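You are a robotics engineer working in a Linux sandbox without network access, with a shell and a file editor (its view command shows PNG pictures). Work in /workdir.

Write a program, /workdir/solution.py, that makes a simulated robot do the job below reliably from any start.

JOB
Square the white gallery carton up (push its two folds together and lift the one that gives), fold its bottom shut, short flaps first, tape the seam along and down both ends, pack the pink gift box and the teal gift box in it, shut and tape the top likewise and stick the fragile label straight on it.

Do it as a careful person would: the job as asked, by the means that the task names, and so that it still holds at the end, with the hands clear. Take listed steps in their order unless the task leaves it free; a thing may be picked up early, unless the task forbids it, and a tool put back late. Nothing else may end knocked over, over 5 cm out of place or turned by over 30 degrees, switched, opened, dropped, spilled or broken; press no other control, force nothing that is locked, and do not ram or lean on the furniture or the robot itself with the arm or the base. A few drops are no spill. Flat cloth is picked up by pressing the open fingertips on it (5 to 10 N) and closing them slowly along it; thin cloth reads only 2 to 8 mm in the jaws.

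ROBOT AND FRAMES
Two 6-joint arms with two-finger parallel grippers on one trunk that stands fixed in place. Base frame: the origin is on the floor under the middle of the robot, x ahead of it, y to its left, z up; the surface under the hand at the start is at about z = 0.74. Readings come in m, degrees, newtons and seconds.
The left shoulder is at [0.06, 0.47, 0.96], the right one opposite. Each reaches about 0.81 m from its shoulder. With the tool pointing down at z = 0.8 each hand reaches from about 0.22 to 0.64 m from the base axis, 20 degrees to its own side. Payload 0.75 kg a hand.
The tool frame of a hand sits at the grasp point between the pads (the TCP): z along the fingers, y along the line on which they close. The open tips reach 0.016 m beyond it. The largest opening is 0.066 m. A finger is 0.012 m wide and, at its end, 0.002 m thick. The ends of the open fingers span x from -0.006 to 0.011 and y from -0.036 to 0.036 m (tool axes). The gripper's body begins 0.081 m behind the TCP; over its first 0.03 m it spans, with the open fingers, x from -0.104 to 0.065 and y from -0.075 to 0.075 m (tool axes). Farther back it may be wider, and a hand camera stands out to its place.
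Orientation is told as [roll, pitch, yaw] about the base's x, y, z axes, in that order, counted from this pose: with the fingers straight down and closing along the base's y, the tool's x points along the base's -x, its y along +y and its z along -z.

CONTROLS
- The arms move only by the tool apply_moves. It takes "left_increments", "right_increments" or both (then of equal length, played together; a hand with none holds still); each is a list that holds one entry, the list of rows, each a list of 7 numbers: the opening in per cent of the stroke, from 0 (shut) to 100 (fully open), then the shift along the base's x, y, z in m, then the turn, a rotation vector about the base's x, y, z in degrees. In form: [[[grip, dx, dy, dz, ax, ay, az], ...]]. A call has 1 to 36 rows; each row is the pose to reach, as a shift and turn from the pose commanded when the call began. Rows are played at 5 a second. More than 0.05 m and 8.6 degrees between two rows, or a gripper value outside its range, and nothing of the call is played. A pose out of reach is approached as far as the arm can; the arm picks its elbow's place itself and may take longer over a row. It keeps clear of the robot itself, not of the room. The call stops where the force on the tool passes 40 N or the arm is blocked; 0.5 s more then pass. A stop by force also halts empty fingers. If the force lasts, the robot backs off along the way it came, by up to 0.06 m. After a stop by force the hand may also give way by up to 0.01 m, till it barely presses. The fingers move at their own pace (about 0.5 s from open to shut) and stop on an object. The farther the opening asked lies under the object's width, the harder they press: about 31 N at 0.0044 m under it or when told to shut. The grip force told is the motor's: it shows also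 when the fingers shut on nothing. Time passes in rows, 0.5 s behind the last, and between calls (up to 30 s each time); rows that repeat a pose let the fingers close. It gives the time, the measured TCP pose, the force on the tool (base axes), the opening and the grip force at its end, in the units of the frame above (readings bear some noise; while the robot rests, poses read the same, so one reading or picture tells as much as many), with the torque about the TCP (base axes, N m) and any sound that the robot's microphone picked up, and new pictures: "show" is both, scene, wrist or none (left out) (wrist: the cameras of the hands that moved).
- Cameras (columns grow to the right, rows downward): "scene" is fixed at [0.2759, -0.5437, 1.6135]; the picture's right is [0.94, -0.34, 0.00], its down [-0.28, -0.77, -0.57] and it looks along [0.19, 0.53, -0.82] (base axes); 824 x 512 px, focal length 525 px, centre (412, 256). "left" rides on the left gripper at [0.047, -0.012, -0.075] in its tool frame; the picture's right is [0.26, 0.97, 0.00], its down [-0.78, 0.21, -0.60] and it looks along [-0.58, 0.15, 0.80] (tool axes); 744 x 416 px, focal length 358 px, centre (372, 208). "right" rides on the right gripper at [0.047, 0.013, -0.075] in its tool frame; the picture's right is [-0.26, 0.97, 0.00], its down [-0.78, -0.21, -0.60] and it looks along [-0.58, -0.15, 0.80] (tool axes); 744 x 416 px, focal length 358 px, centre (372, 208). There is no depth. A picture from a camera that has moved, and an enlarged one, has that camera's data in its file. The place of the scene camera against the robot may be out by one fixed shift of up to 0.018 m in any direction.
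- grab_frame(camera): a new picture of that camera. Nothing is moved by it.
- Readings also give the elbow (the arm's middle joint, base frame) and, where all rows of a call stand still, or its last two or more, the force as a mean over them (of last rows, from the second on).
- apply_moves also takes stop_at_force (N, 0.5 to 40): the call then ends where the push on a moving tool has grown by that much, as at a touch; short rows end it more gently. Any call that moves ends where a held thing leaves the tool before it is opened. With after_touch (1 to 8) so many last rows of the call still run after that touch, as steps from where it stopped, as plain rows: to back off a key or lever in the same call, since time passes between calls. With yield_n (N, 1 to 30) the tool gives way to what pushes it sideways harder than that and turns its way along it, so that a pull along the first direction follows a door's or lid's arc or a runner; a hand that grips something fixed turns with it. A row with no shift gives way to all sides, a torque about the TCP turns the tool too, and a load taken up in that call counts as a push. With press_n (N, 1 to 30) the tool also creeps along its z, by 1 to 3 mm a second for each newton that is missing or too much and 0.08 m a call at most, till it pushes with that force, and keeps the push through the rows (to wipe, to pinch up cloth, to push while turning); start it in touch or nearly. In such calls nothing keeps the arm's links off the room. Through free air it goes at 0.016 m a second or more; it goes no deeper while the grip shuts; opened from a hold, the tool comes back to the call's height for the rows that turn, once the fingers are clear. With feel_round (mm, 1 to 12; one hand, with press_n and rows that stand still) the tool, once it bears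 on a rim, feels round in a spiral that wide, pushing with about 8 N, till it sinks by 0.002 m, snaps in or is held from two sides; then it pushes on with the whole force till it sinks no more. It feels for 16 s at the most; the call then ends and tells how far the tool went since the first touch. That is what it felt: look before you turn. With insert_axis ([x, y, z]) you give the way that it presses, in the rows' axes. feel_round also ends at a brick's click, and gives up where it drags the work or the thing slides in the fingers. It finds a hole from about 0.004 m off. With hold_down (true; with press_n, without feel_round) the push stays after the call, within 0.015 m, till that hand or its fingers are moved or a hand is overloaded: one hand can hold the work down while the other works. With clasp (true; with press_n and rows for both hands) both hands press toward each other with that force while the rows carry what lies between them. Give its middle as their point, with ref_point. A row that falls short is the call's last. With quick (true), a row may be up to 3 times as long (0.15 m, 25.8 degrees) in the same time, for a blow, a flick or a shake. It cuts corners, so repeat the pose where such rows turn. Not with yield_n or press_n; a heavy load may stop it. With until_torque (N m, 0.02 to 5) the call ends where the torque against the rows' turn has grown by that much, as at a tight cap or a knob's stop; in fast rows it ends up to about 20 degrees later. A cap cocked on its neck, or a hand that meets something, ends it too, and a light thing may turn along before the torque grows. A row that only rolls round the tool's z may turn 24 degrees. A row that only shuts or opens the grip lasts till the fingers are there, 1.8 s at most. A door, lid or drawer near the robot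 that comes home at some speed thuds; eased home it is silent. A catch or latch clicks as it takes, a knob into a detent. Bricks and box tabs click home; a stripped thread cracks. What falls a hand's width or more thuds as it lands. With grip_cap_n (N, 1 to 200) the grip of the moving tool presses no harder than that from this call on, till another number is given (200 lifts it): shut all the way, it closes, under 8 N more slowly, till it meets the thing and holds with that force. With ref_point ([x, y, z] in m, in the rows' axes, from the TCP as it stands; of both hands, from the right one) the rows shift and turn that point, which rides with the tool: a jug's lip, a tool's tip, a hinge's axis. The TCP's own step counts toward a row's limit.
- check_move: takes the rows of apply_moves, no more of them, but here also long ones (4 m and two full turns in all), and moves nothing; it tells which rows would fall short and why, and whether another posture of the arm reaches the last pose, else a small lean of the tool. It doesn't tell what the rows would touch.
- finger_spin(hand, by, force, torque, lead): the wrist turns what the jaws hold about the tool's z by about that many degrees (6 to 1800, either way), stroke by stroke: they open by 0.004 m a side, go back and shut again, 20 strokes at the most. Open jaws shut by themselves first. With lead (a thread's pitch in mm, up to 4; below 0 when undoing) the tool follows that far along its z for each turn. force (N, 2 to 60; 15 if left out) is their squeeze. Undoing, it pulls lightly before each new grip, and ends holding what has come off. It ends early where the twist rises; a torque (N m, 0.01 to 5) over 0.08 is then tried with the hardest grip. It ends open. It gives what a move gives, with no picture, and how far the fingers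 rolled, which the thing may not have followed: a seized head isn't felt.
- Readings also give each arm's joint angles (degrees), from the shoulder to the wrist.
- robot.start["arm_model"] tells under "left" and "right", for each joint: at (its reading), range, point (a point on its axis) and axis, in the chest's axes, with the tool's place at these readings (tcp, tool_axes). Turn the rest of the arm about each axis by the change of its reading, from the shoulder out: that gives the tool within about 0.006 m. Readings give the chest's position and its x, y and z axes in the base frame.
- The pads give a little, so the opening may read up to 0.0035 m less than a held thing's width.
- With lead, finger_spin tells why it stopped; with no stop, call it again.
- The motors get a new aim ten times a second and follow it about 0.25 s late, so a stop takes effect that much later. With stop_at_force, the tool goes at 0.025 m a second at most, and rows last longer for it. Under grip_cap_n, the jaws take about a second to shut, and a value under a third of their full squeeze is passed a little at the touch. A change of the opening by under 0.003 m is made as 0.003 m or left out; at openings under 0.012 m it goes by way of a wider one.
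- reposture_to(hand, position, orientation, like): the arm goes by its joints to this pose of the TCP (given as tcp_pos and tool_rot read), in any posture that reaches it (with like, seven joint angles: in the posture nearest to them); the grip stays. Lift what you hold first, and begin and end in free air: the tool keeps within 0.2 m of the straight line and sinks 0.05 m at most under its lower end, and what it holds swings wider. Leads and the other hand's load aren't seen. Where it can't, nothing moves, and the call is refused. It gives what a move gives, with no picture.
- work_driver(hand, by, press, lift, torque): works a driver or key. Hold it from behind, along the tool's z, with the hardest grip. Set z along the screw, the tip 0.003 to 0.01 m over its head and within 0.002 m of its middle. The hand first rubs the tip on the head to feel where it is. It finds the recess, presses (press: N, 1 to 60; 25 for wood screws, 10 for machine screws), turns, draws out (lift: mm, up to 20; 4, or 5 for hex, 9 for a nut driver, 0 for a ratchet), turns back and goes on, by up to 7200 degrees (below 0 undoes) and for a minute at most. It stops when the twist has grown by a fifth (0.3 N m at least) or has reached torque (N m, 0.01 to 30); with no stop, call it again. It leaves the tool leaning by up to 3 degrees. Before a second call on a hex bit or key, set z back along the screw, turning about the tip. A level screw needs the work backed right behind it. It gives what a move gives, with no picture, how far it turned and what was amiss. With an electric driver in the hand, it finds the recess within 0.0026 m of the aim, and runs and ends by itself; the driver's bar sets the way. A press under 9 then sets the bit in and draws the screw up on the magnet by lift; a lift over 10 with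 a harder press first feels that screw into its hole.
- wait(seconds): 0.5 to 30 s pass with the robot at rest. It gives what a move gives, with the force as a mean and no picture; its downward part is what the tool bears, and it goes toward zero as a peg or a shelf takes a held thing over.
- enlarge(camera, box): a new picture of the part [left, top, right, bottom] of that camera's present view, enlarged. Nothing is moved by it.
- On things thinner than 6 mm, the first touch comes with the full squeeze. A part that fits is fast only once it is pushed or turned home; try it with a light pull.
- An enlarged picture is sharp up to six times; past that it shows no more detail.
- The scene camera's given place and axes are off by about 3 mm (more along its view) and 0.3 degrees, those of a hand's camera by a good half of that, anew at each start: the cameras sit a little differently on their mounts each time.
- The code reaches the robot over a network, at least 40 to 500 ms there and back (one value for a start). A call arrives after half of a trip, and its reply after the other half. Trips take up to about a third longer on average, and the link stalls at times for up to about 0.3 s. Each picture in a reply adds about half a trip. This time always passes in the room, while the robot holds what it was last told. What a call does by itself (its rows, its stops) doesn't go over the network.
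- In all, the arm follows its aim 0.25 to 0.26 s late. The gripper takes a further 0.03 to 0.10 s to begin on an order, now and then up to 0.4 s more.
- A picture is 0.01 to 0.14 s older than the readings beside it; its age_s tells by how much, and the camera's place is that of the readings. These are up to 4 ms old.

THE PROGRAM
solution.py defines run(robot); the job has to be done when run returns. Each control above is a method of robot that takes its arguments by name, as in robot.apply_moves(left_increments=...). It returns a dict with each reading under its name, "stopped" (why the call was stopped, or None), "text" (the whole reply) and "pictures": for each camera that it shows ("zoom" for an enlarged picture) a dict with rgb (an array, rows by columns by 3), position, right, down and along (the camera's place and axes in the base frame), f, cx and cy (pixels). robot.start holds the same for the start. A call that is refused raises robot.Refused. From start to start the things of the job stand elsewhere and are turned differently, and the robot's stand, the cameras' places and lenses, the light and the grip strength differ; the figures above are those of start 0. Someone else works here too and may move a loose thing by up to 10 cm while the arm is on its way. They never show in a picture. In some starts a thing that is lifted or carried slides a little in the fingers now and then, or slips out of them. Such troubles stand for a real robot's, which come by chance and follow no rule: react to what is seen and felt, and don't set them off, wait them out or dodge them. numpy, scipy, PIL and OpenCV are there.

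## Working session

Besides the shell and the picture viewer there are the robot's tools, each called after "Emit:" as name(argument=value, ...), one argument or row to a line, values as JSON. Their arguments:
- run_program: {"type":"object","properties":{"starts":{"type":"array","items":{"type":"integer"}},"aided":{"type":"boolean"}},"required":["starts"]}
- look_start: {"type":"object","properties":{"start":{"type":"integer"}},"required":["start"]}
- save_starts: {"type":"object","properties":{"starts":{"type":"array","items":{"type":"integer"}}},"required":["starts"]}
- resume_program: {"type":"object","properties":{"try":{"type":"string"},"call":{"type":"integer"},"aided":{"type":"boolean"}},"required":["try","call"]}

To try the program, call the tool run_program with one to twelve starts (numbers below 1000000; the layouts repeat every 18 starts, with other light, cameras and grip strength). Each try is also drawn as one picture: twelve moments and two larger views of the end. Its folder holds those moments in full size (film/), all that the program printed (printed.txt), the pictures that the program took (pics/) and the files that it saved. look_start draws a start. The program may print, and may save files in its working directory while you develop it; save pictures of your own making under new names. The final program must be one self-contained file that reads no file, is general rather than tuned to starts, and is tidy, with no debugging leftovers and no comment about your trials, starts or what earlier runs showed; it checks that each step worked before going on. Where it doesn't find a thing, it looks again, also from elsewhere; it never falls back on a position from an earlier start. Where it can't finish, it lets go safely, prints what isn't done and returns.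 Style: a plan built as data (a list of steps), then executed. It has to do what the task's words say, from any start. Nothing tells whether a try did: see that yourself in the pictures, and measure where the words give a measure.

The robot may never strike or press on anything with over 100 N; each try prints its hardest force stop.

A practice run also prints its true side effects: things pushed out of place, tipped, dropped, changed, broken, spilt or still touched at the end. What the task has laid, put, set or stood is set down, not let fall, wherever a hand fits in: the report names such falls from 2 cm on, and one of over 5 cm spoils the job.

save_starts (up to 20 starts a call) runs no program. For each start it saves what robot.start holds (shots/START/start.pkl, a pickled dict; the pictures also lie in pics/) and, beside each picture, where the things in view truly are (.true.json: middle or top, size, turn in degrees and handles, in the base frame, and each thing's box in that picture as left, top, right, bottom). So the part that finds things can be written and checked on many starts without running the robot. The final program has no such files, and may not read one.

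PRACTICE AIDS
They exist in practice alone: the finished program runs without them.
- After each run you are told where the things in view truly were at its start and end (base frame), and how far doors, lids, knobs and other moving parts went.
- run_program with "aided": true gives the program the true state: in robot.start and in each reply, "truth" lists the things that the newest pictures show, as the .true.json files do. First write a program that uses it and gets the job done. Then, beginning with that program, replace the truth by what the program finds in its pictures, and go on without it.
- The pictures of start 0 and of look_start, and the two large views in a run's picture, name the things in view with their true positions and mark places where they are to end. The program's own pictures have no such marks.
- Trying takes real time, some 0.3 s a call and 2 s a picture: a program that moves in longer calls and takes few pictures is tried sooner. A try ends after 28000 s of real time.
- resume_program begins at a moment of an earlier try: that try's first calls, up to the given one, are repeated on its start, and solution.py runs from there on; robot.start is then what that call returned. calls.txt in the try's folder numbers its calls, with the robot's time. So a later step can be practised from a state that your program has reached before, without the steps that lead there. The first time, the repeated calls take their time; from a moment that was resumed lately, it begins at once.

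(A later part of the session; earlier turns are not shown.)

Emit:
resume_program(
  try="082_start6",
  call=74,
  aided=true,
)

```text
start 6: the program ran to its end; ended at 290 s after 81 calls; force stops 0; side effects: none; picture: runs/083_start6/film.png
truly, at the start (base frame, m): white gallery carton middle [0.47, -0.02, 0.742], turned -90.0 degrees; pink gift box middle [0.379, 0.22, 0.757], turned -93.0 degrees; white gallery carton inside top [0.425, -0.02, 0.813], turned -90.0 degrees; teal gift box middle [0.473, 0.229, 0.757], turned -105.0 degrees; fragile label middle [0.585, 0.26, 0.815], turned -93.0 degrees; white gallery carton front bottom flap middle [0.384, -0.02, 0.742], turned to 0.0 degrees (shut 90.0, open 0.0); white gallery carton left bottom flap middle [0.388, 0.01, 0.748], turned to 0.0 degrees (shut 90.0, open 0.0); white gallery carton back bottom flap middle [0.384, -0.16, 0.751], turned to 0.0 degrees (shut 90.0, open 0.0); label feeder middle [0.611, 0.259, 0.777], turned -93.0 degrees; white gallery carton right bottom flap middle [0.388, -0.19, 0.744], turned to -0.0 degrees (shut 90.0, open 0.0); white gallery carton left wall middle [0.47, 0.01, 0.748], turned to 2.0 degrees (shut 90.0, open 0.0); white gallery carton back wall middle [0.47, -0.16, 0.751], turned to 178.0 degrees (shut 90.0, open 0.0); white gallery carton right wall middle [0.47, -0.19, 0.744], turned to 2.0 degrees (shut 90.0, open 0.0); white gallery carton left top flap middle [0.552, 0.01, 0.748], turned to 0.0 degrees (shut 90.0, open 0.0); white gallery carton front top flap middle [0.556, -0.02, 0.742], turned to 0.0 degrees (shut 90.0, open 0.0); white gallery carton back top flap middle [0.556, -0.16, 0.751], turned to 0.0 degrees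 (shut 90.0, open 0.0)
truly, at the end (base frame, m): pink gift box middle [0.379, 0.22, 0.757], turned -93.0 degrees; white gallery carton inside top [0.453, -0.017, 0.814], turned -103.0 degrees; teal gift box middle [0.473, 0.229, 0.757], turned -105.0 degrees; fragile label middle [0.585, 0.26, 0.815], turned -93.0 degrees; white gallery carton front bottom flap middle [0.413, -0.007, 0.742], turned to -0.0 degrees (shut 90.0, open 0.0); white gallery carton left bottom flap middle [0.423, 0.021, 0.749], turned to -0.8 degrees (shut 90.0, open 0.0); white gallery carton back bottom flap middle [0.38, -0.143, 0.751], turned to 0.0 degrees (shut 90.0, open 0.0); white gallery carton left wall middle [0.504, 0.002, 0.748], turned to 2.0 degrees (shut 90.0, open 0.0); white gallery carton right bottom flap middle [0.377, -0.173, 0.744], turned to 0.0 degrees (shut 90.0, open 0.0); white gallery carton back wall middle [0.464, -0.163, 0.751], turned to 178.0 degrees (shut 90.0, open 0.0); white gallery carton right wall middle [0.457, -0.193, 0.744], turned to 2.0 degrees (shut 90.0, open 0.0); white gallery carton left top flap middle [0.584, -0.017, 0.748], turned to 0.0 degrees (shut 90.0, open 0.0); white gallery carton front top flap middle [0.581, -0.047, 0.742], turned to 0.0 degrees (shut 90.0, open 0.0); white gallery carton back top flap middle [0.548, -0.183, 0.751], turned to 0.0 degrees (shut 90.0, open 0.0); white gallery carton right top flap middle [0.537, -0.212, 0.744], turned to 0.1 degrees (shut 90.0, open 0.0); red tape gun middle [0.503, -0.453, 0.769], turned 10.0 degrees
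truly, parts that move: white gallery carton front bottom flap turns from 90 (shut) to 0 (open) degrees: 0 at the start, 0 to 0 on the way, -0 at the end; white gallery carton left bottom flap turns from 90 (shut) to 0 (open) degrees: 0 at the start, -0.8 to 0.4 on the way, -0.8 at the end; white gallery carton back bottom flap turns from 90 (shut) to 0 (open) degrees: 0 at the start, 0 to 0 on the way, 0 at the end; white gallery carton right bottom flap turns from 90 (shut) to 0 (open) degrees: -0 at the start, -0 to -0 on the way, 0 at the end; white gallery carton left wall turns from 90 (shut) to 0 (open) degrees: 2 at the start, 2 to 2 on the way, 2 at the end; white gallery carton back wall turns from 90 (shut) to 0 (open) degrees: 178 at the start, 178 to 178 on the way, 178 at the end; white gallery carton right wall turns from 90 (shut) to 0 (open) degrees: 2 at the start, 2 to 2 on the way, 2 at the end; white gallery carton left top flap turns from 90 (shut) to 0 (open) degrees: 0 at the start, 0 to 0 on the way, 0 at the end
```

```bash
cd /workdir; dev/log
```

```text
#### 083_start6
resumed (np.float64(0.0005), -82, '/workdir/runs/082_start6/st/74.pkl')
  see 75 carton 1v b1.00 s0.07 T[456 -90 749] psi83 up-0.00 sk-88 [0,0,0,0] [0,0,0,0] | d[ 0  0 -3] r[-2  0  0] sk1 [0,0,0,0] [0,0,0,0]
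   77 l pinning [0]
12 0 0.004 touch -2.1 hover 4.7 3.8 ahead -3.2 | ledge 2.2 ahead -3.3 moved [ 7 -1  0] eff [ 1.  -1.8 -5.2] 0.4
12 0 0.0055 touch -2.1 hover 6.8 5.1 ahead -3.4 | ledge 1.6 ahead -4.2 moved [6 1 0] eff [-0.2  0.2 -2.8] 0.3
12 0 0.007 touch -2.1 hover 7.6 6.5 ahead -3.5 | ledge 1.7 ahead -4.3 moved [6 0 0] eff [-0.  -0.3 -3.9] 0.3
12 0 0.0085 touch -1.9 hover 9.5 7.6 ahead -3.6 | ledge 1.4 ahead -5.2 moved [5 0 0] eff [-1.5  2.4  0.4] 0.3
   116 l pinning [90]
42 90 0.004 touch -2.3 hover 5.1 3.9 ahead 1.1 | ledge 3.5 ahead 1.4 moved [0 0 0] eff [-1.7  2.4 -4.9] 0.3
42 90 0.0055 touch -2.0 hover 6.5 4.4 ahead 2.4 | ledge 3.2 ahead 2.7 moved [0 0 0] eff [-1.4  1.9 -4.2] -0.1
saved 132
42 90 0.007 touch -2.0 hover 6.1 5.3 ahead 2.1 | ledge 3.3 ahead 2.4 moved [1 0 0] eff [ 2.  -2.7 -7.3] -0.7
42 90 0.0085 touch -2.1 hover 8.5 7.9 ahead 0.6 | ledge 3.3 ahead -0.1 moved [2 0 0] eff [-0.5  0.3 -6.5] -0.8
end call 155 real 84 cpu 1
```

```bash
cd /workdir; wc src/*; cat src/a_geom.py src/b_arm.py src/c_view.py
```

```text
   146    447   3575 src/a_geom.py
   110    732   5137 src/b_arm.py
    81    453   4053 src/c_view.py
   191   1124  10012 src/d_rig.py
   166   1010   8136 src/e_space.py
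    77    452   4014 src/f_mover.py
   164   1052   8002 src/g_things.py
   158    990   8321 src/h_sight.py
   218   1290  11842 src/i_eyes.py
    95    534   4492 src/j_hands.py
   122    755   7039 src/k_square.py
   112    591   5406 src/l_turn.py
   114    696   5944 src/m_fold.py
   161    973   8781 src/n_tape.py
   169    867   7995 src/o_pack.py
    96    364   3970 src/p_job.py
  2180  12330 106719 total
import contextlib
import copy
import re
from collections import namedtuple
from functools import cached_property

import cv2
import numpy as np
from scipy.ndimage import map_coordinates
from scipy.optimize import least_squares
from scipy.spatial.transform import Rotation

# ---------------------------------------------------------------- geometry

X, Y, Z = np.eye(3)
DOWN = np.diag([-1.0, 1.0, -1.0])    # tool axes with the fingers straight down


class Trouble(Exception):
    """A step could not be done or did not work."""


class Slipped(Trouble):
    """A held thing has left the hand."""


class NoPosture(Trouble):
    """A hand cannot follow any of the paths offered."""


def vec(*values):
    return np.array(values, float)


def unit(v):
    v = np.asarray(v, float)
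    return v / np.linalg.norm(v, axis=-1, keepdims=True)


def about(axis, degrees):
    """Rotation matrices about a coordinate axis, for one angle or many."""
    a = np.radians(degrees)
    m = np.zeros(np.shape(a) + (3, 3))
    i, j = (axis + 1) % 3, (axis + 2) % 3
    m[..., axis, axis] = 1
    m[..., i, i] = m[..., j, j] = np.cos(a)
    m[..., j, i] = np.sin(a)
    m[..., i, j] = -np.sin(a)
    return m


def rx(degrees):
    return about(0, degrees)


def ry(degrees):
    return about(1, degrees)


def rz(degrees):
    return about(2, degrees)


def spin(rotvec):
    return Rotation.from_rotvec(rotvec, degrees=True).as_matrix()


def rotvec(matrix):
    return Rotation.from_matrix(matrix).as_rotvec(degrees=True)


def angle_between(a, b):
    return np.linalg.norm(rotvec(b @ a.T))


def blend(a, b, t):
    return spin(t * rotvec(b @ a.T)) @ a


def wrap(degrees, period=360):
    return (degrees + period / 2) % period - period / 2


def cosd(degrees):
    return np.cos(np.radians(degrees))


def sind(degrees):
    return np.sin(np.radians(degrees))


def heading(v):
    return np.degrees(np.arctan2(v[1], v[0]))


def aimed(yaw, pitch=0.0, roll=0.0):
    """Tool axes with the fingers raised by pitch from straight down toward yaw."""
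    return rz(yaw) @ ry(-pitch) @ DOWN @ rz(roll)


def tool_axes(along, closing):
    """Tool axes from the way the fingers point and the line on which they close."""
    z = unit(along)
    y = unit(closing - z * np.dot(closing, z))
    return np.column_stack([np.cross(y, z), y, z])


class Frame:
    """A place and axes; calling it maps its own coordinates to the parent's."""

    def __init__(self, p, R=np.eye(3)):
        self.p, self.R = np.array(p, float), np.array(R, float)

    def __call__(self, *point):
        return self.p + np.asarray(point[0] if len(point) == 1 else point, float) @ self.R.T

    def __matmul__(self, other):
        return Frame(self(other.p), self.R @ other.R)

    def __add__(self, shift):
        return Frame(self.p + shift, self.R)

    def __sub__(self, shift):
        return Frame(self.p - shift, self.R)

    def local(self, points):
        return (np.asarray(points, float) - self.p) @ self.R

    def inverse(self):
        return Frame(-self.p @ self.R, self.R.T)

    def turned(self, R, pivot):
        return Frame(pivot + R @ (self.p - pivot), R @ self.R)

    def near(self, other, distance, degrees):
        return np.linalg.norm(self.p - other.p) < distance and angle_between(self.R, other.R) < degrees

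    def toward(self, other, t):
        return Frame(self.p + (other.p - self.p) * t, blend(self.R, other.R, t))


def placed(point, R, tool_point):
    """The tool frame with axes R that has its own tool_point at point."""
    return Frame(point - R @ tool_point, R)


# -------------------------------------------------------------------- arms

HANDS = ('left', 'right')
STROKE = 0.066
JOINT_LOW = vec(-173, -102, 4, -173, -103, -173)
JOINT_HIGH = vec(173, 68, 176, 173, 124, 173)
JOINT_FRICTION = vec(0.22, 1.0, 0.5, 0.28, 0.3, 0.28)    # degrees of lag either way
JOINT_PLAY = vec(0.08, 0.08, 0.1, 0.3, 0.2, 0.4)         # misses too small to mend
JOINT_STIFFNESS = vec(2.35, 3.5, 4.5, 1.05, 1.5, 0.3)    # N m a degree
UPPER_ARM, FOREARM, HAND_LENGTH = vec(0.06, 0, 0.3), 0.3, 0.2
FLANGE = np.array([[0, 0, 1], [0, 1, 0], [-1, 0, 0.0]])
TIP = vec(0.005, 0, 0.017)    # the middle of the shut fingers' end, in tool axes


def other(hand):
    return HANDS[hand == 'left']


def fingertip(side, opening=STROKE):
    """The end of the finger on the tool's +y (side 1) or -y (side -1) side."""
    return TIP + Y * side * opening / 2


def joint_sag(q):
    return vec(0, 0.5 + 1.35 * sind(q[1] + 11.3), 0.35, 0, 0, 0)


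class Arm:
    """Kinematics of one arm, as read (nominal) and as it truly stands."""

    def __init__(self, name):
        self.name = name
        self.side = 1 if name == 'left' else -1
        self.shoulder = vec(0.06, 0.47 * self.side, 0.96)
        self.errors = np.zeros(15)    # joint offsets, shoulder shift (mm), camera shift (mm) and turn

    def chain(self, q):
        """Elbow, wrist, TCP and tool axes for one row of joint angles or many."""
        q, s = np.asarray(q, float), -self.side
        R = rz(s * q[..., 0]) @ ry(q[..., 1])
        elbow = self.shoulder + R @ UPPER_ARM
        R = R @ ry(q[..., 2] - 90)
        wrist = elbow + FOREARM * R[..., 0]
        R = R @ rx(s * q[..., 3]) @ ry(q[..., 4]) @ rx(s * q[..., 5]) @ FLANGE
        return elbow, wrist, wrist + HAND_LENGTH * R[..., 2], R

    def nominal(self, q):
        return Frame(*self.chain(q)[2:])

    def pose(self, q, errors=None):
        e = self.errors if errors is None else errors
        return self.nominal(q + e[:6]) + e[6:9] / 1000

    def give(self, q, point):
        """How far each joint yields, in degrees, to a newton along each axis at this point of the tool."""
        levers = [self.pose(q + 0.01 * joint)(point) - self.pose(q)(point) for joint in np.eye(6)]
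        return np.array(levers) / np.radians(0.01) / JOINT_STIFFNESS[:, None]

    def solve_nominal(self, p, R):
        """Joint angles for one tool pose or many; NaN where it is too far."""
        s = -self.side
        w = p - HAND_LENGTH * R[..., 2] - self.shoulder
        a, b, d = np.linalg.norm(UPPER_ARM), FOREARM, np.linalg.norm(w, axis=-1)
        bend = np.degrees(np.arctan2(UPPER_ARM[0], UPPER_ARM[2]))
        with np.errstate(invalid='ignore'):
            at_shoulder = np.degrees(np.arccos((a * a + d * d - b * b) / (2 * a * d)))
            at_elbow = np.degrees(np.arccos((a * a + b * b - d * d) / (2 * a * b)))
        waist = np.degrees(np.arctan2(w[..., 1], w[..., 0]))
        lean = np.degrees(np.arctan2(np.hypot(w[..., 0], w[..., 1]), w[..., 2])) - at_shoulder - bend
        elbow = 180 - at_elbow + bend
        M = np.swapaxes(rz(waist) @ ry(lean + elbow - 90), -1, -2) @ R @ FLANGE.T
        return np.stack([s * waist, lean, elbow,
                         s * np.degrees(np.arctan2(M[..., 1, 0], -M[..., 2, 0])),
                         np.degrees(np.arccos(np.clip(M[..., 0, 0], -1, 1))),
                         s * np.degrees(np.arctan2(M[..., 0, 1], M[..., 0, 2]))], -1)

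    def solve(self, frames):
        """Joint readings along a path of true tool frames, for both postures of the wrist.
        Where the wrist passes through its straight posture, its joints go on evenly."""
        p, R = np.array([f.p for f in frames]), np.array([f.R for f in frames])
        q = self.solve_nominal(p - self.errors[6:9] / 1000, R)
        rows = np.arange(len(q))
        bent = rows[~(q[:, 4] < 7) | (rows == 0) | (rows == rows[-1])]
        crossed = (np.abs(wrap(np.diff(q[bent, 3], prepend=q[0, 3]))) > 100) & (q[bent, 4] < 25)
        one = np.where(np.cumsum(crossed)[:, None] % 2, flipped(q[bent]), q[bent])
        both = np.array([one, flipped(one)]) - self.errors[:6]
        both = both[:, :1] + np.cumsum(wrap(np.diff(both, axis=1, prepend=both[:, :1])), axis=1)
        return np.array([[np.interp(rows, bent, joint) for joint in path.T] for path in both]).transpose(0, 2, 1)

    def follow(self, frames, start):
        """Joint readings along a path that begins at start; raises Trouble if the arm cannot follow it."""
        q = min(self.solve(frames), key=lambda q: np.abs(wrap(q[0] - start)).sum())
        q = q - 360 * np.round((q[0] - start) / 360)
        bad = ~(leeway(q) >= -1)
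        if bad.any():
            i = int(np.argmax(bad))
            raise Trouble(f'the {self.name} hand cannot reach {frames[i].p.round(3)} (joints {q[i].round()})')
        return q


def flipped(q):
    """The other posture of the wrist for the same tool pose."""
    return wrap(q * vec(1, 1, 1, 1, -1, 1) + vec(0, 0, 0, 180, 0, 180))


def leeway(q):
    """Degrees left to the nearest joint limit."""
    return np.minimum(q - JOINT_LOW, JOINT_HIGH - q).min(-1)


# ----------------------------------------------------------------- cameras

CAMERA_PLACE = {'left': vec(0.047, -0.012, -0.075), 'right': vec(0.047, 0.013, -0.075)}


def ramp(x, zero, one):
    return np.clip((x - zero) / (one - zero), 0, 1)


# How well a tint (light, warm, green) agrees with each colour, from 0 to 1.
COLOURS = {
    'white': lambda light, warm, green: ramp(abs(warm), 0.28, 0.1) * ramp(abs(green), 0.14, 0.08) * ramp(light, -1.3, -0.9),
    'grey': lambda light, warm, green: ramp(warm, 0.25, 0.1) * ramp(abs(green), 0.14, 0.08),
    'pink': lambda light, warm, green: ramp(green, -0.05, -0.11) * ramp(warm, 0.85, 0.65) * ramp(light, -1.7, -1.3),
    'teal': lambda light, warm, green: ramp(green - warm, 0.13, 0.24) * ramp(light, -1.7, -1.3),
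    'red': lambda light, warm, green: ramp(green, -0.1, -0.25) * ramp(warm, 0.1, 0.35),
    'tape': lambda light, warm, green: ramp(warm, 0.15, 0.35),
    'glowing': lambda light, warm, green: np.maximum(ramp(warm, 0.6, 0.9), ramp(green, -0.06, -0.16)),
}


class View:
    """A picture, with the camera's place as told and as it truly is."""

    def __init__(self, picture, arm=None, q=None):
        self.rgb = np.asarray(picture['rgb'])[..., :3]
        self.f, self.centre = picture['f'], vec(picture['cx'], picture['cy']) - 0.5
        axes = np.column_stack([picture['right'], picture['down'], picture['along']])
        self.told = Frame(picture['position'], Rotation.from_matrix(axes).as_matrix())
        self.arm, self.q, self.frame = arm, q, self.told
        self.blockers = self.arms = None    # all boxes that stand in the way, and those of the robot
        self.cast = np.zeros(3)

    def camera(self, errors):
        """The camera's true frame, given the errors of its arm or, for the scene camera, its own."""
        if self.arm is None:
            return Frame(self.told.p + errors[:3] / 1000, spin(errors[3:]) @ self.told.R)
        mount = self.arm.nominal(self.q).inverse() @ self.told
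        return self.arm.pose(self.q, errors) @ Frame(mount.p + errors[9:12] / 1000, spin(errors[12:]) @ mount.R)

    def project(self, points, frame=None):
        d = (frame or self.frame).local(points)
        return self.centre + self.f * d[..., :2] / np.maximum(d[..., 2:], 1e-3)

    def rays(self, pixels):
        u = (np.asarray(pixels, float) - self.centre) / self.f
        return np.concatenate([u, np.ones_like(u[..., :1])], -1) @ self.frame.R.T

    def within(self, pixels):
        return ((pixels > 1) & (pixels < np.array(self.rgb.shape[1::-1]) - 2)).all(-1)

    def shows(self, points):
        return self.within(self.project(points)) & ~self.blockers.hide(self.frame.p, points)

    @cached_property
    def unhidden(self):
        rows, columns = np.mgrid[4:self.rgb.shape[0] + 4:8, 4:self.rgb.shape[1] + 4:8]
        rays = self.rays(np.stack([columns, rows], -1).reshape(-1, 2))
        return ~self.arms.hide(self.frame.p, self.frame.p + rays, 9).reshape(rows.shape)

    def open_at(self, pixels):
        """Whether these pixels lie in the picture and clear of the robot."""
        cells = np.clip(pixels // 8, 0, np.array(self.unhidden.shape[::-1]) - 1).astype(int)
        return self.within(pixels) & self.unhidden[cells[..., 1], cells[..., 0]]

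    @cached_property
    def tints(self):
        """Per pixel: the logarithms of brightness, of red over blue and of green over both."""
        red, green, blue = cv2.split(np.log(cv2.GaussianBlur(self.rgb.astype(np.float32), (0, 0), 0.7) + 4))
        light = (red + green + blue) / 3
        return cv2.merge([light - np.percentile(light[::4, ::4], 92), red - blue, green - (red + blue) / 2])

    def tint(self, pixels):
        """The tints at a grid of pixels, without the camera's colour cast."""
        return cv2.remap(self.tints, pixels.astype(np.float32), None, cv2.INTER_LINEAR,
                         borderMode=cv2.BORDER_REPLICATE) - self.cast.astype(np.float32)

    def likeness(self, colour, pixels):
        return COLOURS[colour](*np.moveaxis(self.tint(pixels), -1, 0))
```

```bash
cd /workdir; cat src/k_square.py src/j_hands.py dev/x2.py
```

```text
# -------------------------------------------------------- squaring the carton

FLAT = -76    # under this skew, the carton counts as flat


class Squaring(Hands):
    """Opens the flat carton and sets it square."""

    def is_square(self):
        return abs(self.see('carton').skew) < 11

    def square_up(self):
        carton, place = self.things['carton'], self.handy_place()
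        if carton.skew >= FLAT:
            with contextlib.suppress(NoPosture):
                return self.push_wall()
        elif carton.base().near(place, 0.014, 5):
            return self.lift_fold()
        self.slide(place)

    def handy_place(self):
        """A place for the carton's base, near its own, with the open end toward the left arm and room to unfold."""
        carton = self.things['carton']
        ys = np.clip(carton.base().p[1] + vec(0, -0.02, 0.02, -0.04, 0.04, -0.07, 0.07), -0.17, -0.02)
        places = [Frame(vec(0.46, y, carton.base().p[2]), rz(np.interp(y, (-0.17, -0.02), (-23, -10)))) for y in ys]
        return max(places, key=lambda place: min(0.004, *(
            self.room('carton', [place @ shape.base().inverse() @ shape.frame], shape)
            for shape in (carton.sheared(-88), carton.sheared(45)))))

    def slide(self, place):
        """Presses the lying carton flat with a fingertip of each hand and drags it."""
        def on(base, angle, h, yaw, pitch, height=0.0):
            point = vec(-0.03, LENGTH / 2, 1.5 * CARD + height) - rx(-angle) @ Y * (0.03 if h == 'left' else WIDTH)
            return touching(base(point - Y * 0.1 * (h == 'right')), base.R @ aimed(yaw, pitch))

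        def sliding_the_carton(*option):
            base, angle = self.things['carton'].base(), self.things['carton'].skew + 90
            return [on(base, angle, *option, 0.04), on(base, angle, *option, 0.004), on(base, 0, *option), on(place, 0, *option)]

        options = self.close_in('carton', *[Way(h, sliding_the_carton, [
            (h, -yaw * self.arms[h].side, pitch) for pitch in (25, 40, 55) for yaw in (45, 20, 70)], 0.0) for h in HANDS])
        carton = self.things['carton']
        base, angles = carton.base(), np.linspace(carton.skew + 90, 2, 5)
        self.move(0.008, **{o[0]: [on(base, angle, *o, 0.004) for angle in angles] for o in options})
        self.move(0.005, 2, 1, **{o[0]: [self.pressing(o[0], on(base.toward(place, t), 1, *o), -Z * 6)
                                         for t in np.linspace(0, 1, 6)] for o in options})
        self.move(0.008, **{o[0]: [self.pose(o[0]) + Z * 0.005] + [on(place, angle, *o, 0.02) for angle in angles[::-1]]
                            for o in options})
        self.things['carton'] = carton.at(place @ base.inverse() @ carton.frame)

    def scoop(self, x, angle, radius=0.127, out=0.004):
        """The right hand, with its lower finger under the wall that rises at this angle to the free fold."""
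        base = self.things['carton'].base()
        point = vec(x, -LENGTH / 2, 0) + rx(-angle) @ vec(0, -radius, -out)
        return placed(base(point), base.R @ rx(45) @ DOWN, fingertip(-1))

    def lift_fold(self):
        """The left hand holds the lower layer down by the ledge that its longer flap leaves;
        the right one gets a finger under the fold that gives and swings it up toward the other."""
        def pin(lean, x, z):
            base = self.things['carton'].base()
            return placed(base(x - CREASE[0] - FLAP, -0.015, z - CARD), base.R @ rx(-lean) @ aimed(0, 28), LEAD)

        def under(radius, z):
            return self.scoop(-0.1, 0, radius, CARD - z)

        def pinning_the_ledge(lean):
            return [pin(lean, -0.014, 0.04), pin(lean, 0, 0.005)]

        def lifting_the_fold():
            return [under(0.155, 0.04), under(0.131, 0.001), self.scoop(-0.1, 35), self.scoop(-0.1, 70)]

        _, (lean,) = self.close_in('carton', Way('right', lifting_the_fold, [()], STROKE),
                                   Way('left', pinning_the_ledge, [(0,), (10,), (20,)], 0.0))
        self.move(0.01, left=pin(lean, -0.012, 0.012), right=under(0.148, 0.008))
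        self.settle('left', 'right')
        self.move(0.004, hold=1, left=pin(lean, -0.012, -0.003), right=under(0.148, -0.005))
        left, right = self.pose('left')(LEAD)[2] - TABLE_TOP, self.pose('right')(fingertip(-1))[2] - TABLE_TOP
        self.move(0.004, left=pin(lean, -0.01, left + 0.004), right=under(0.146, right + 0.001))
        self.settle('left')
        self.go('left', pin(lean, 0.003, left + 0.004), 0.003, hold=1)
        print('at edge', (self.things['carton'].base().local(self.pose('left')(LEAD)) * 1000).round(1))
        self.go('left', pin(lean, 0.002, left - 0.008), 0.003, hold=1)
        ledge = self.pose('left')(LEAD)[2] - TABLE_TOP - left
        print('touch', mm([left, right]), 'ledge', round(ledge * 1000, 1), (self.things['carton'].base().local(self.pose('left')(LEAD)) * 1000).round(1))
        if not 0.0003 < ledge < 0.0045:
            raise Trouble('the finger has missed the lower flap')
        self.go('right', under(0.13, right + 0.001), 0.003)
        self.go('right', [self.scoop(-0.1, angle) for angle in range(10, 71, 10)], 0.01, hold=3)
        self.go('right', [self.scoop(-0.1, angle) for angle in range(60, 14, -5)] + [self.scoop(-0.1, 15, 0.17)], 0.01)
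        self.things['carton'] = self.things['carton'].sheared(-63)
        self.lift_off('left', 0.015)
        self.go('left', pin(lean, -0.014, 0.04))

    def push_wall(self):
        """With the lower flap held down, pushes the short wall far past upright, since it springs back."""
        def pin(lean, pitch, roll, y, x=0.0, z=0.0):
            base = self.things['carton'].base()
            return touching(base(x - 0.111, y, z), base.R @ rx(-lean) @ aimed(0, pitch, roll))

        def holding_the_flap(*option):
            return [pin(*option, -0.022, 0.05), pin(*option, -0.014, 0.012), pin(*option)]

        def pushing_the_wall():
            start = self.things['carton'].skew + 90
            return ([self.scoop(-0.02, start, 0.15, 0.02), self.scoop(-0.02, start, 0.127, 0.015)]
                    + [self.scoop(-0.02, angle) for angle in np.linspace(start, 145, 20)])

        options = [(lean, pitch, roll, y) for y in (-0.02, 0, 0.02) for lean in (0, 12) for pitch in (48, 52)
                   for roll in (0, 90, -90)]
        where, _ = self.close_in('carton', Way('left', holding_the_flap, options, 0.0),
                                 Way('right', pushing_the_wall, [()], STROKE))
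        self.go('left', [pin(*where, -0.014, 0.012), pin(*where, 0, 0.008)], 0.008)
        self.press('left', pin(*where), -Z * 8)
        self.go('right', pushing_the_wall()[1:], 0.015)
        self.call('wait', seconds=4)
        self.go('right', [self.scoop(-0.02, angle) for angle in range(140, 74, -5)] + [self.scoop(-0.02, 75, 0.15, 0.04)], 0.012)
        self.things['carton'] = self.things['carton'].sheared(-5)
        self.lift_off('left', 0.012)
        self.go('left', pin(*where, -0.022, 0.05))
# ---------------------------------------------------------------- handling

Held = namedtuple('Held', 'name thing grip')    # grip: the tool's frame in the thing's
Way = namedtuple('Way', 'hand path options opening ignore', defaults=((),))    # as for Mover.choose
LEAD, TRAIL = vec(0.0005, 0, 0.017), vec(0.01, 0, 0.017)    # the two corners of a finger's end
FULL_GRIP = 200


def backed(frame, distance):
    return frame - frame.R[:, 2] * distance


def touching(point, R):
    """The tool frame that has the lowest corner of its shut fingers at the point."""
    return placed(point, R, min((corner + Y * y for corner in (LEAD, TRAIL) for y in (-0.002, 0.002)), key=lambda c: R[2] @ c))


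class Hands(Eyes):
    """Takes hold of things and lets them go."""

    def go(self, h, path, step=0.02, **pace):
        self.move(step, **pace, **{h: path})

    def close_in(self, name, *ways):
        """Takes the hands to the beginnings of their best paths to a thing and looks again from there,
        till the thing has stayed in its place. Gives the paths' options."""
        hands, doubted = [way.hand for way in ways], False
        for _ in range(5):
            chosen = [self.approach(h, path, options() if callable(options) else options, opening, (name, *ignore))
                      for h, path, options, opening, ignore in ways]
            if not self.glance(name, *hands) and not doubted:
                doubted = self.see(name)
                continue
            starts = {way.hand: way.path(*option)[0] for way, option in zip(ways, chosen)}
            if all(starts[h].near(self.aim(h), 0.015, 8) for h in hands):
                self.move(0.02, **starts)
                self.settle(*hands)
                return chosen if len(chosen) > 1 else chosen[0]
        raise Trouble(f'the {name} does not stay in its place')

    def take(self, h, name, widths, force=FULL_GRIP):
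        """Shuts the fingers on a thing, which has to read between these widths."""
        self.go(h, 0.0, hold=3 if force == FULL_GRIP else 5, options={'grip_cap_n': force})
        if not widths[0] <= self.width(h) <= widths[1]:
            raise Trouble(f'the {name} is not properly in the {h} hand')
        thing = self.things.pop(name)
        self.hold(h, name, thing, thing.frame.inverse() @ self.aim(h))

    def hold(self, h, name, thing, grip):
        self.held[h], self.loads[h] = Held(name, thing, grip), thing.own_shape().at(grip.inverse())

    def carried(self, h):
        """The thing in this hand, where it is now."""
        return self.held[h].thing.at(self.aim(h) @ self.held[h].grip.inverse())

    def release(self, h, opening, place=None):
        """Opens the fingers; the thing is then expected at this place, or on the table under the hand."""
        thing = self.carried(h)
        self.things[self.held.pop(h).name] = thing.at(place) if place else thing.on_table()
        self.loads[h] = None
        self.go(h, opening, hold=2)

    def put_down(self, h, place):
        def setting_it_down():
            return [frame + Z * 0.05, frame]

        frame = place @ self.held[h].grip
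        self.approach(h, setting_it_down, [()], None, ('table',))
        self.go(h, frame + Z * 0.002, 0.008, hold=2)
        self.release(h, STROKE, place)
        self.go(h, backed(frame, 0.07))

    def press(self, h, frame, force):
        self.go(h, self.pressing(h, frame, force), 0.005, hold=1)

    def lift_off(self, h, height=0.05):
        """Takes a pressing hand straight up from where it truly is."""
        frame = self.pose(h)
        self.go(h, [frame + Z * 0.005, frame + Z * height], 0.01)

    def withdraw(self, h):
        """Gets the hand clear of whatever it is near, and takes it to its place of rest."""
        now, tool, around = self.pose(h), self.tool(h), self.surroundings(h)
        if self.own_boxes(h, self.q(h)[None]).gaps(around)[0] < 0.008:
            back, best = -now.R[:, 2], (-np.inf, None)
            for way in (back, Z, unit(back + Z), unit(back * vec(1, 1, 0) + Z * 0.1)):
                frames = [now + way * distance for distance in np.linspace(0, 0.1, 11)]
                try:
                    q = self.arms[h].follow(frames, self.q(h))
                except Trouble:
                    continue
                best = max(best, (arm_boxes(self.arms[h], q, tool).gaps(around, 0.01).sum(), frames), key=lambda b: b[0])
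            if best[1]:
                self.go(h, [now, best[1][-1]], 0.012)
        self.rest(h)
def experiment(g):
    g.glance('carton'); g.picture('scene'); 
    def pin(pitch,roll,x,z):
        base=g.things['carton'].base(); R=base.R@aimed(0,pitch,roll); f=touching(base(0,-0.02,z-CARD),R)
        ahead=max(base.local(f(c+Y*y))[0] for c in (LEAD,TRAIL) for y in (-.002,.002))
        return f+base.R[:,0]*(x-CREASE[0]-FLAP-ahead)
    def low(): 
        f=g.pose('left'); return min(f(c+Y*y)[2] for c in (LEAD,TRAIL) for y in (-.002,.002))-TABLE_TOP
    def ahead():
        f=g.pose('left'); b=true_carton(g.truth).base(); return round(1000*(max(b.local(f(c+Y*y))[0] for c in (LEAD,TRAIL) for y in (-.002,.002))+0.117),1)
    def true(): g.things['carton']=true_carton(g.truth)
    for pitch,roll in ((12,0),(42,90)):
        true()
        def pinning(r): return [pin(pitch,r,-0.014,0.04),pin(pitch,r,0,0.005)]
        roll,=g.approach('left',pinning,[(roll,),(-roll,)],0.0,('carton',))
        for h in (0.004,0.0055,0.007,0.0085):
            true(); b0=g.things['carton'].base()
            g.go('left',pin(pitch,roll,-0.012,0.008),0.01); g.settle('left')
            g.press('left',pin(pitch,roll,-0.012,0),-Z*4); t=low()
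            g.go('left',pin(pitch,roll,-0.009,t+h),0.004); g.settle('left'); z0=low()
            g.go('left',pin(pitch,roll,0.003,t+h),0.003,hold=1); z1=low(); a1=ahead()
            here=g.pose('left')
            g.press('left',here-Z*(z1-t-0.003),-Z*4); z2=low(); a2=ahead()
            print(pitch,roll,h,'touch',round(t*1000,1),'hover',round((z0-t)*1000,1),round((z1-t)*1000,1),'ahead',a1,'| ledge',round((z2-t)*1000,1),'ahead',a2,'moved',mm(b0.local(true_carton(g.truth).base().p)),'eff',g.effort('left').round(1),g.truth['carton left bottom flap']['now'])
            if (pitch,h)==(42,0.0055): g.save(); print('saved',g.n)
            g.lift_off('left',0.015)
        g.go('left',pin(pitch,roll,-0.014,0.04))
```

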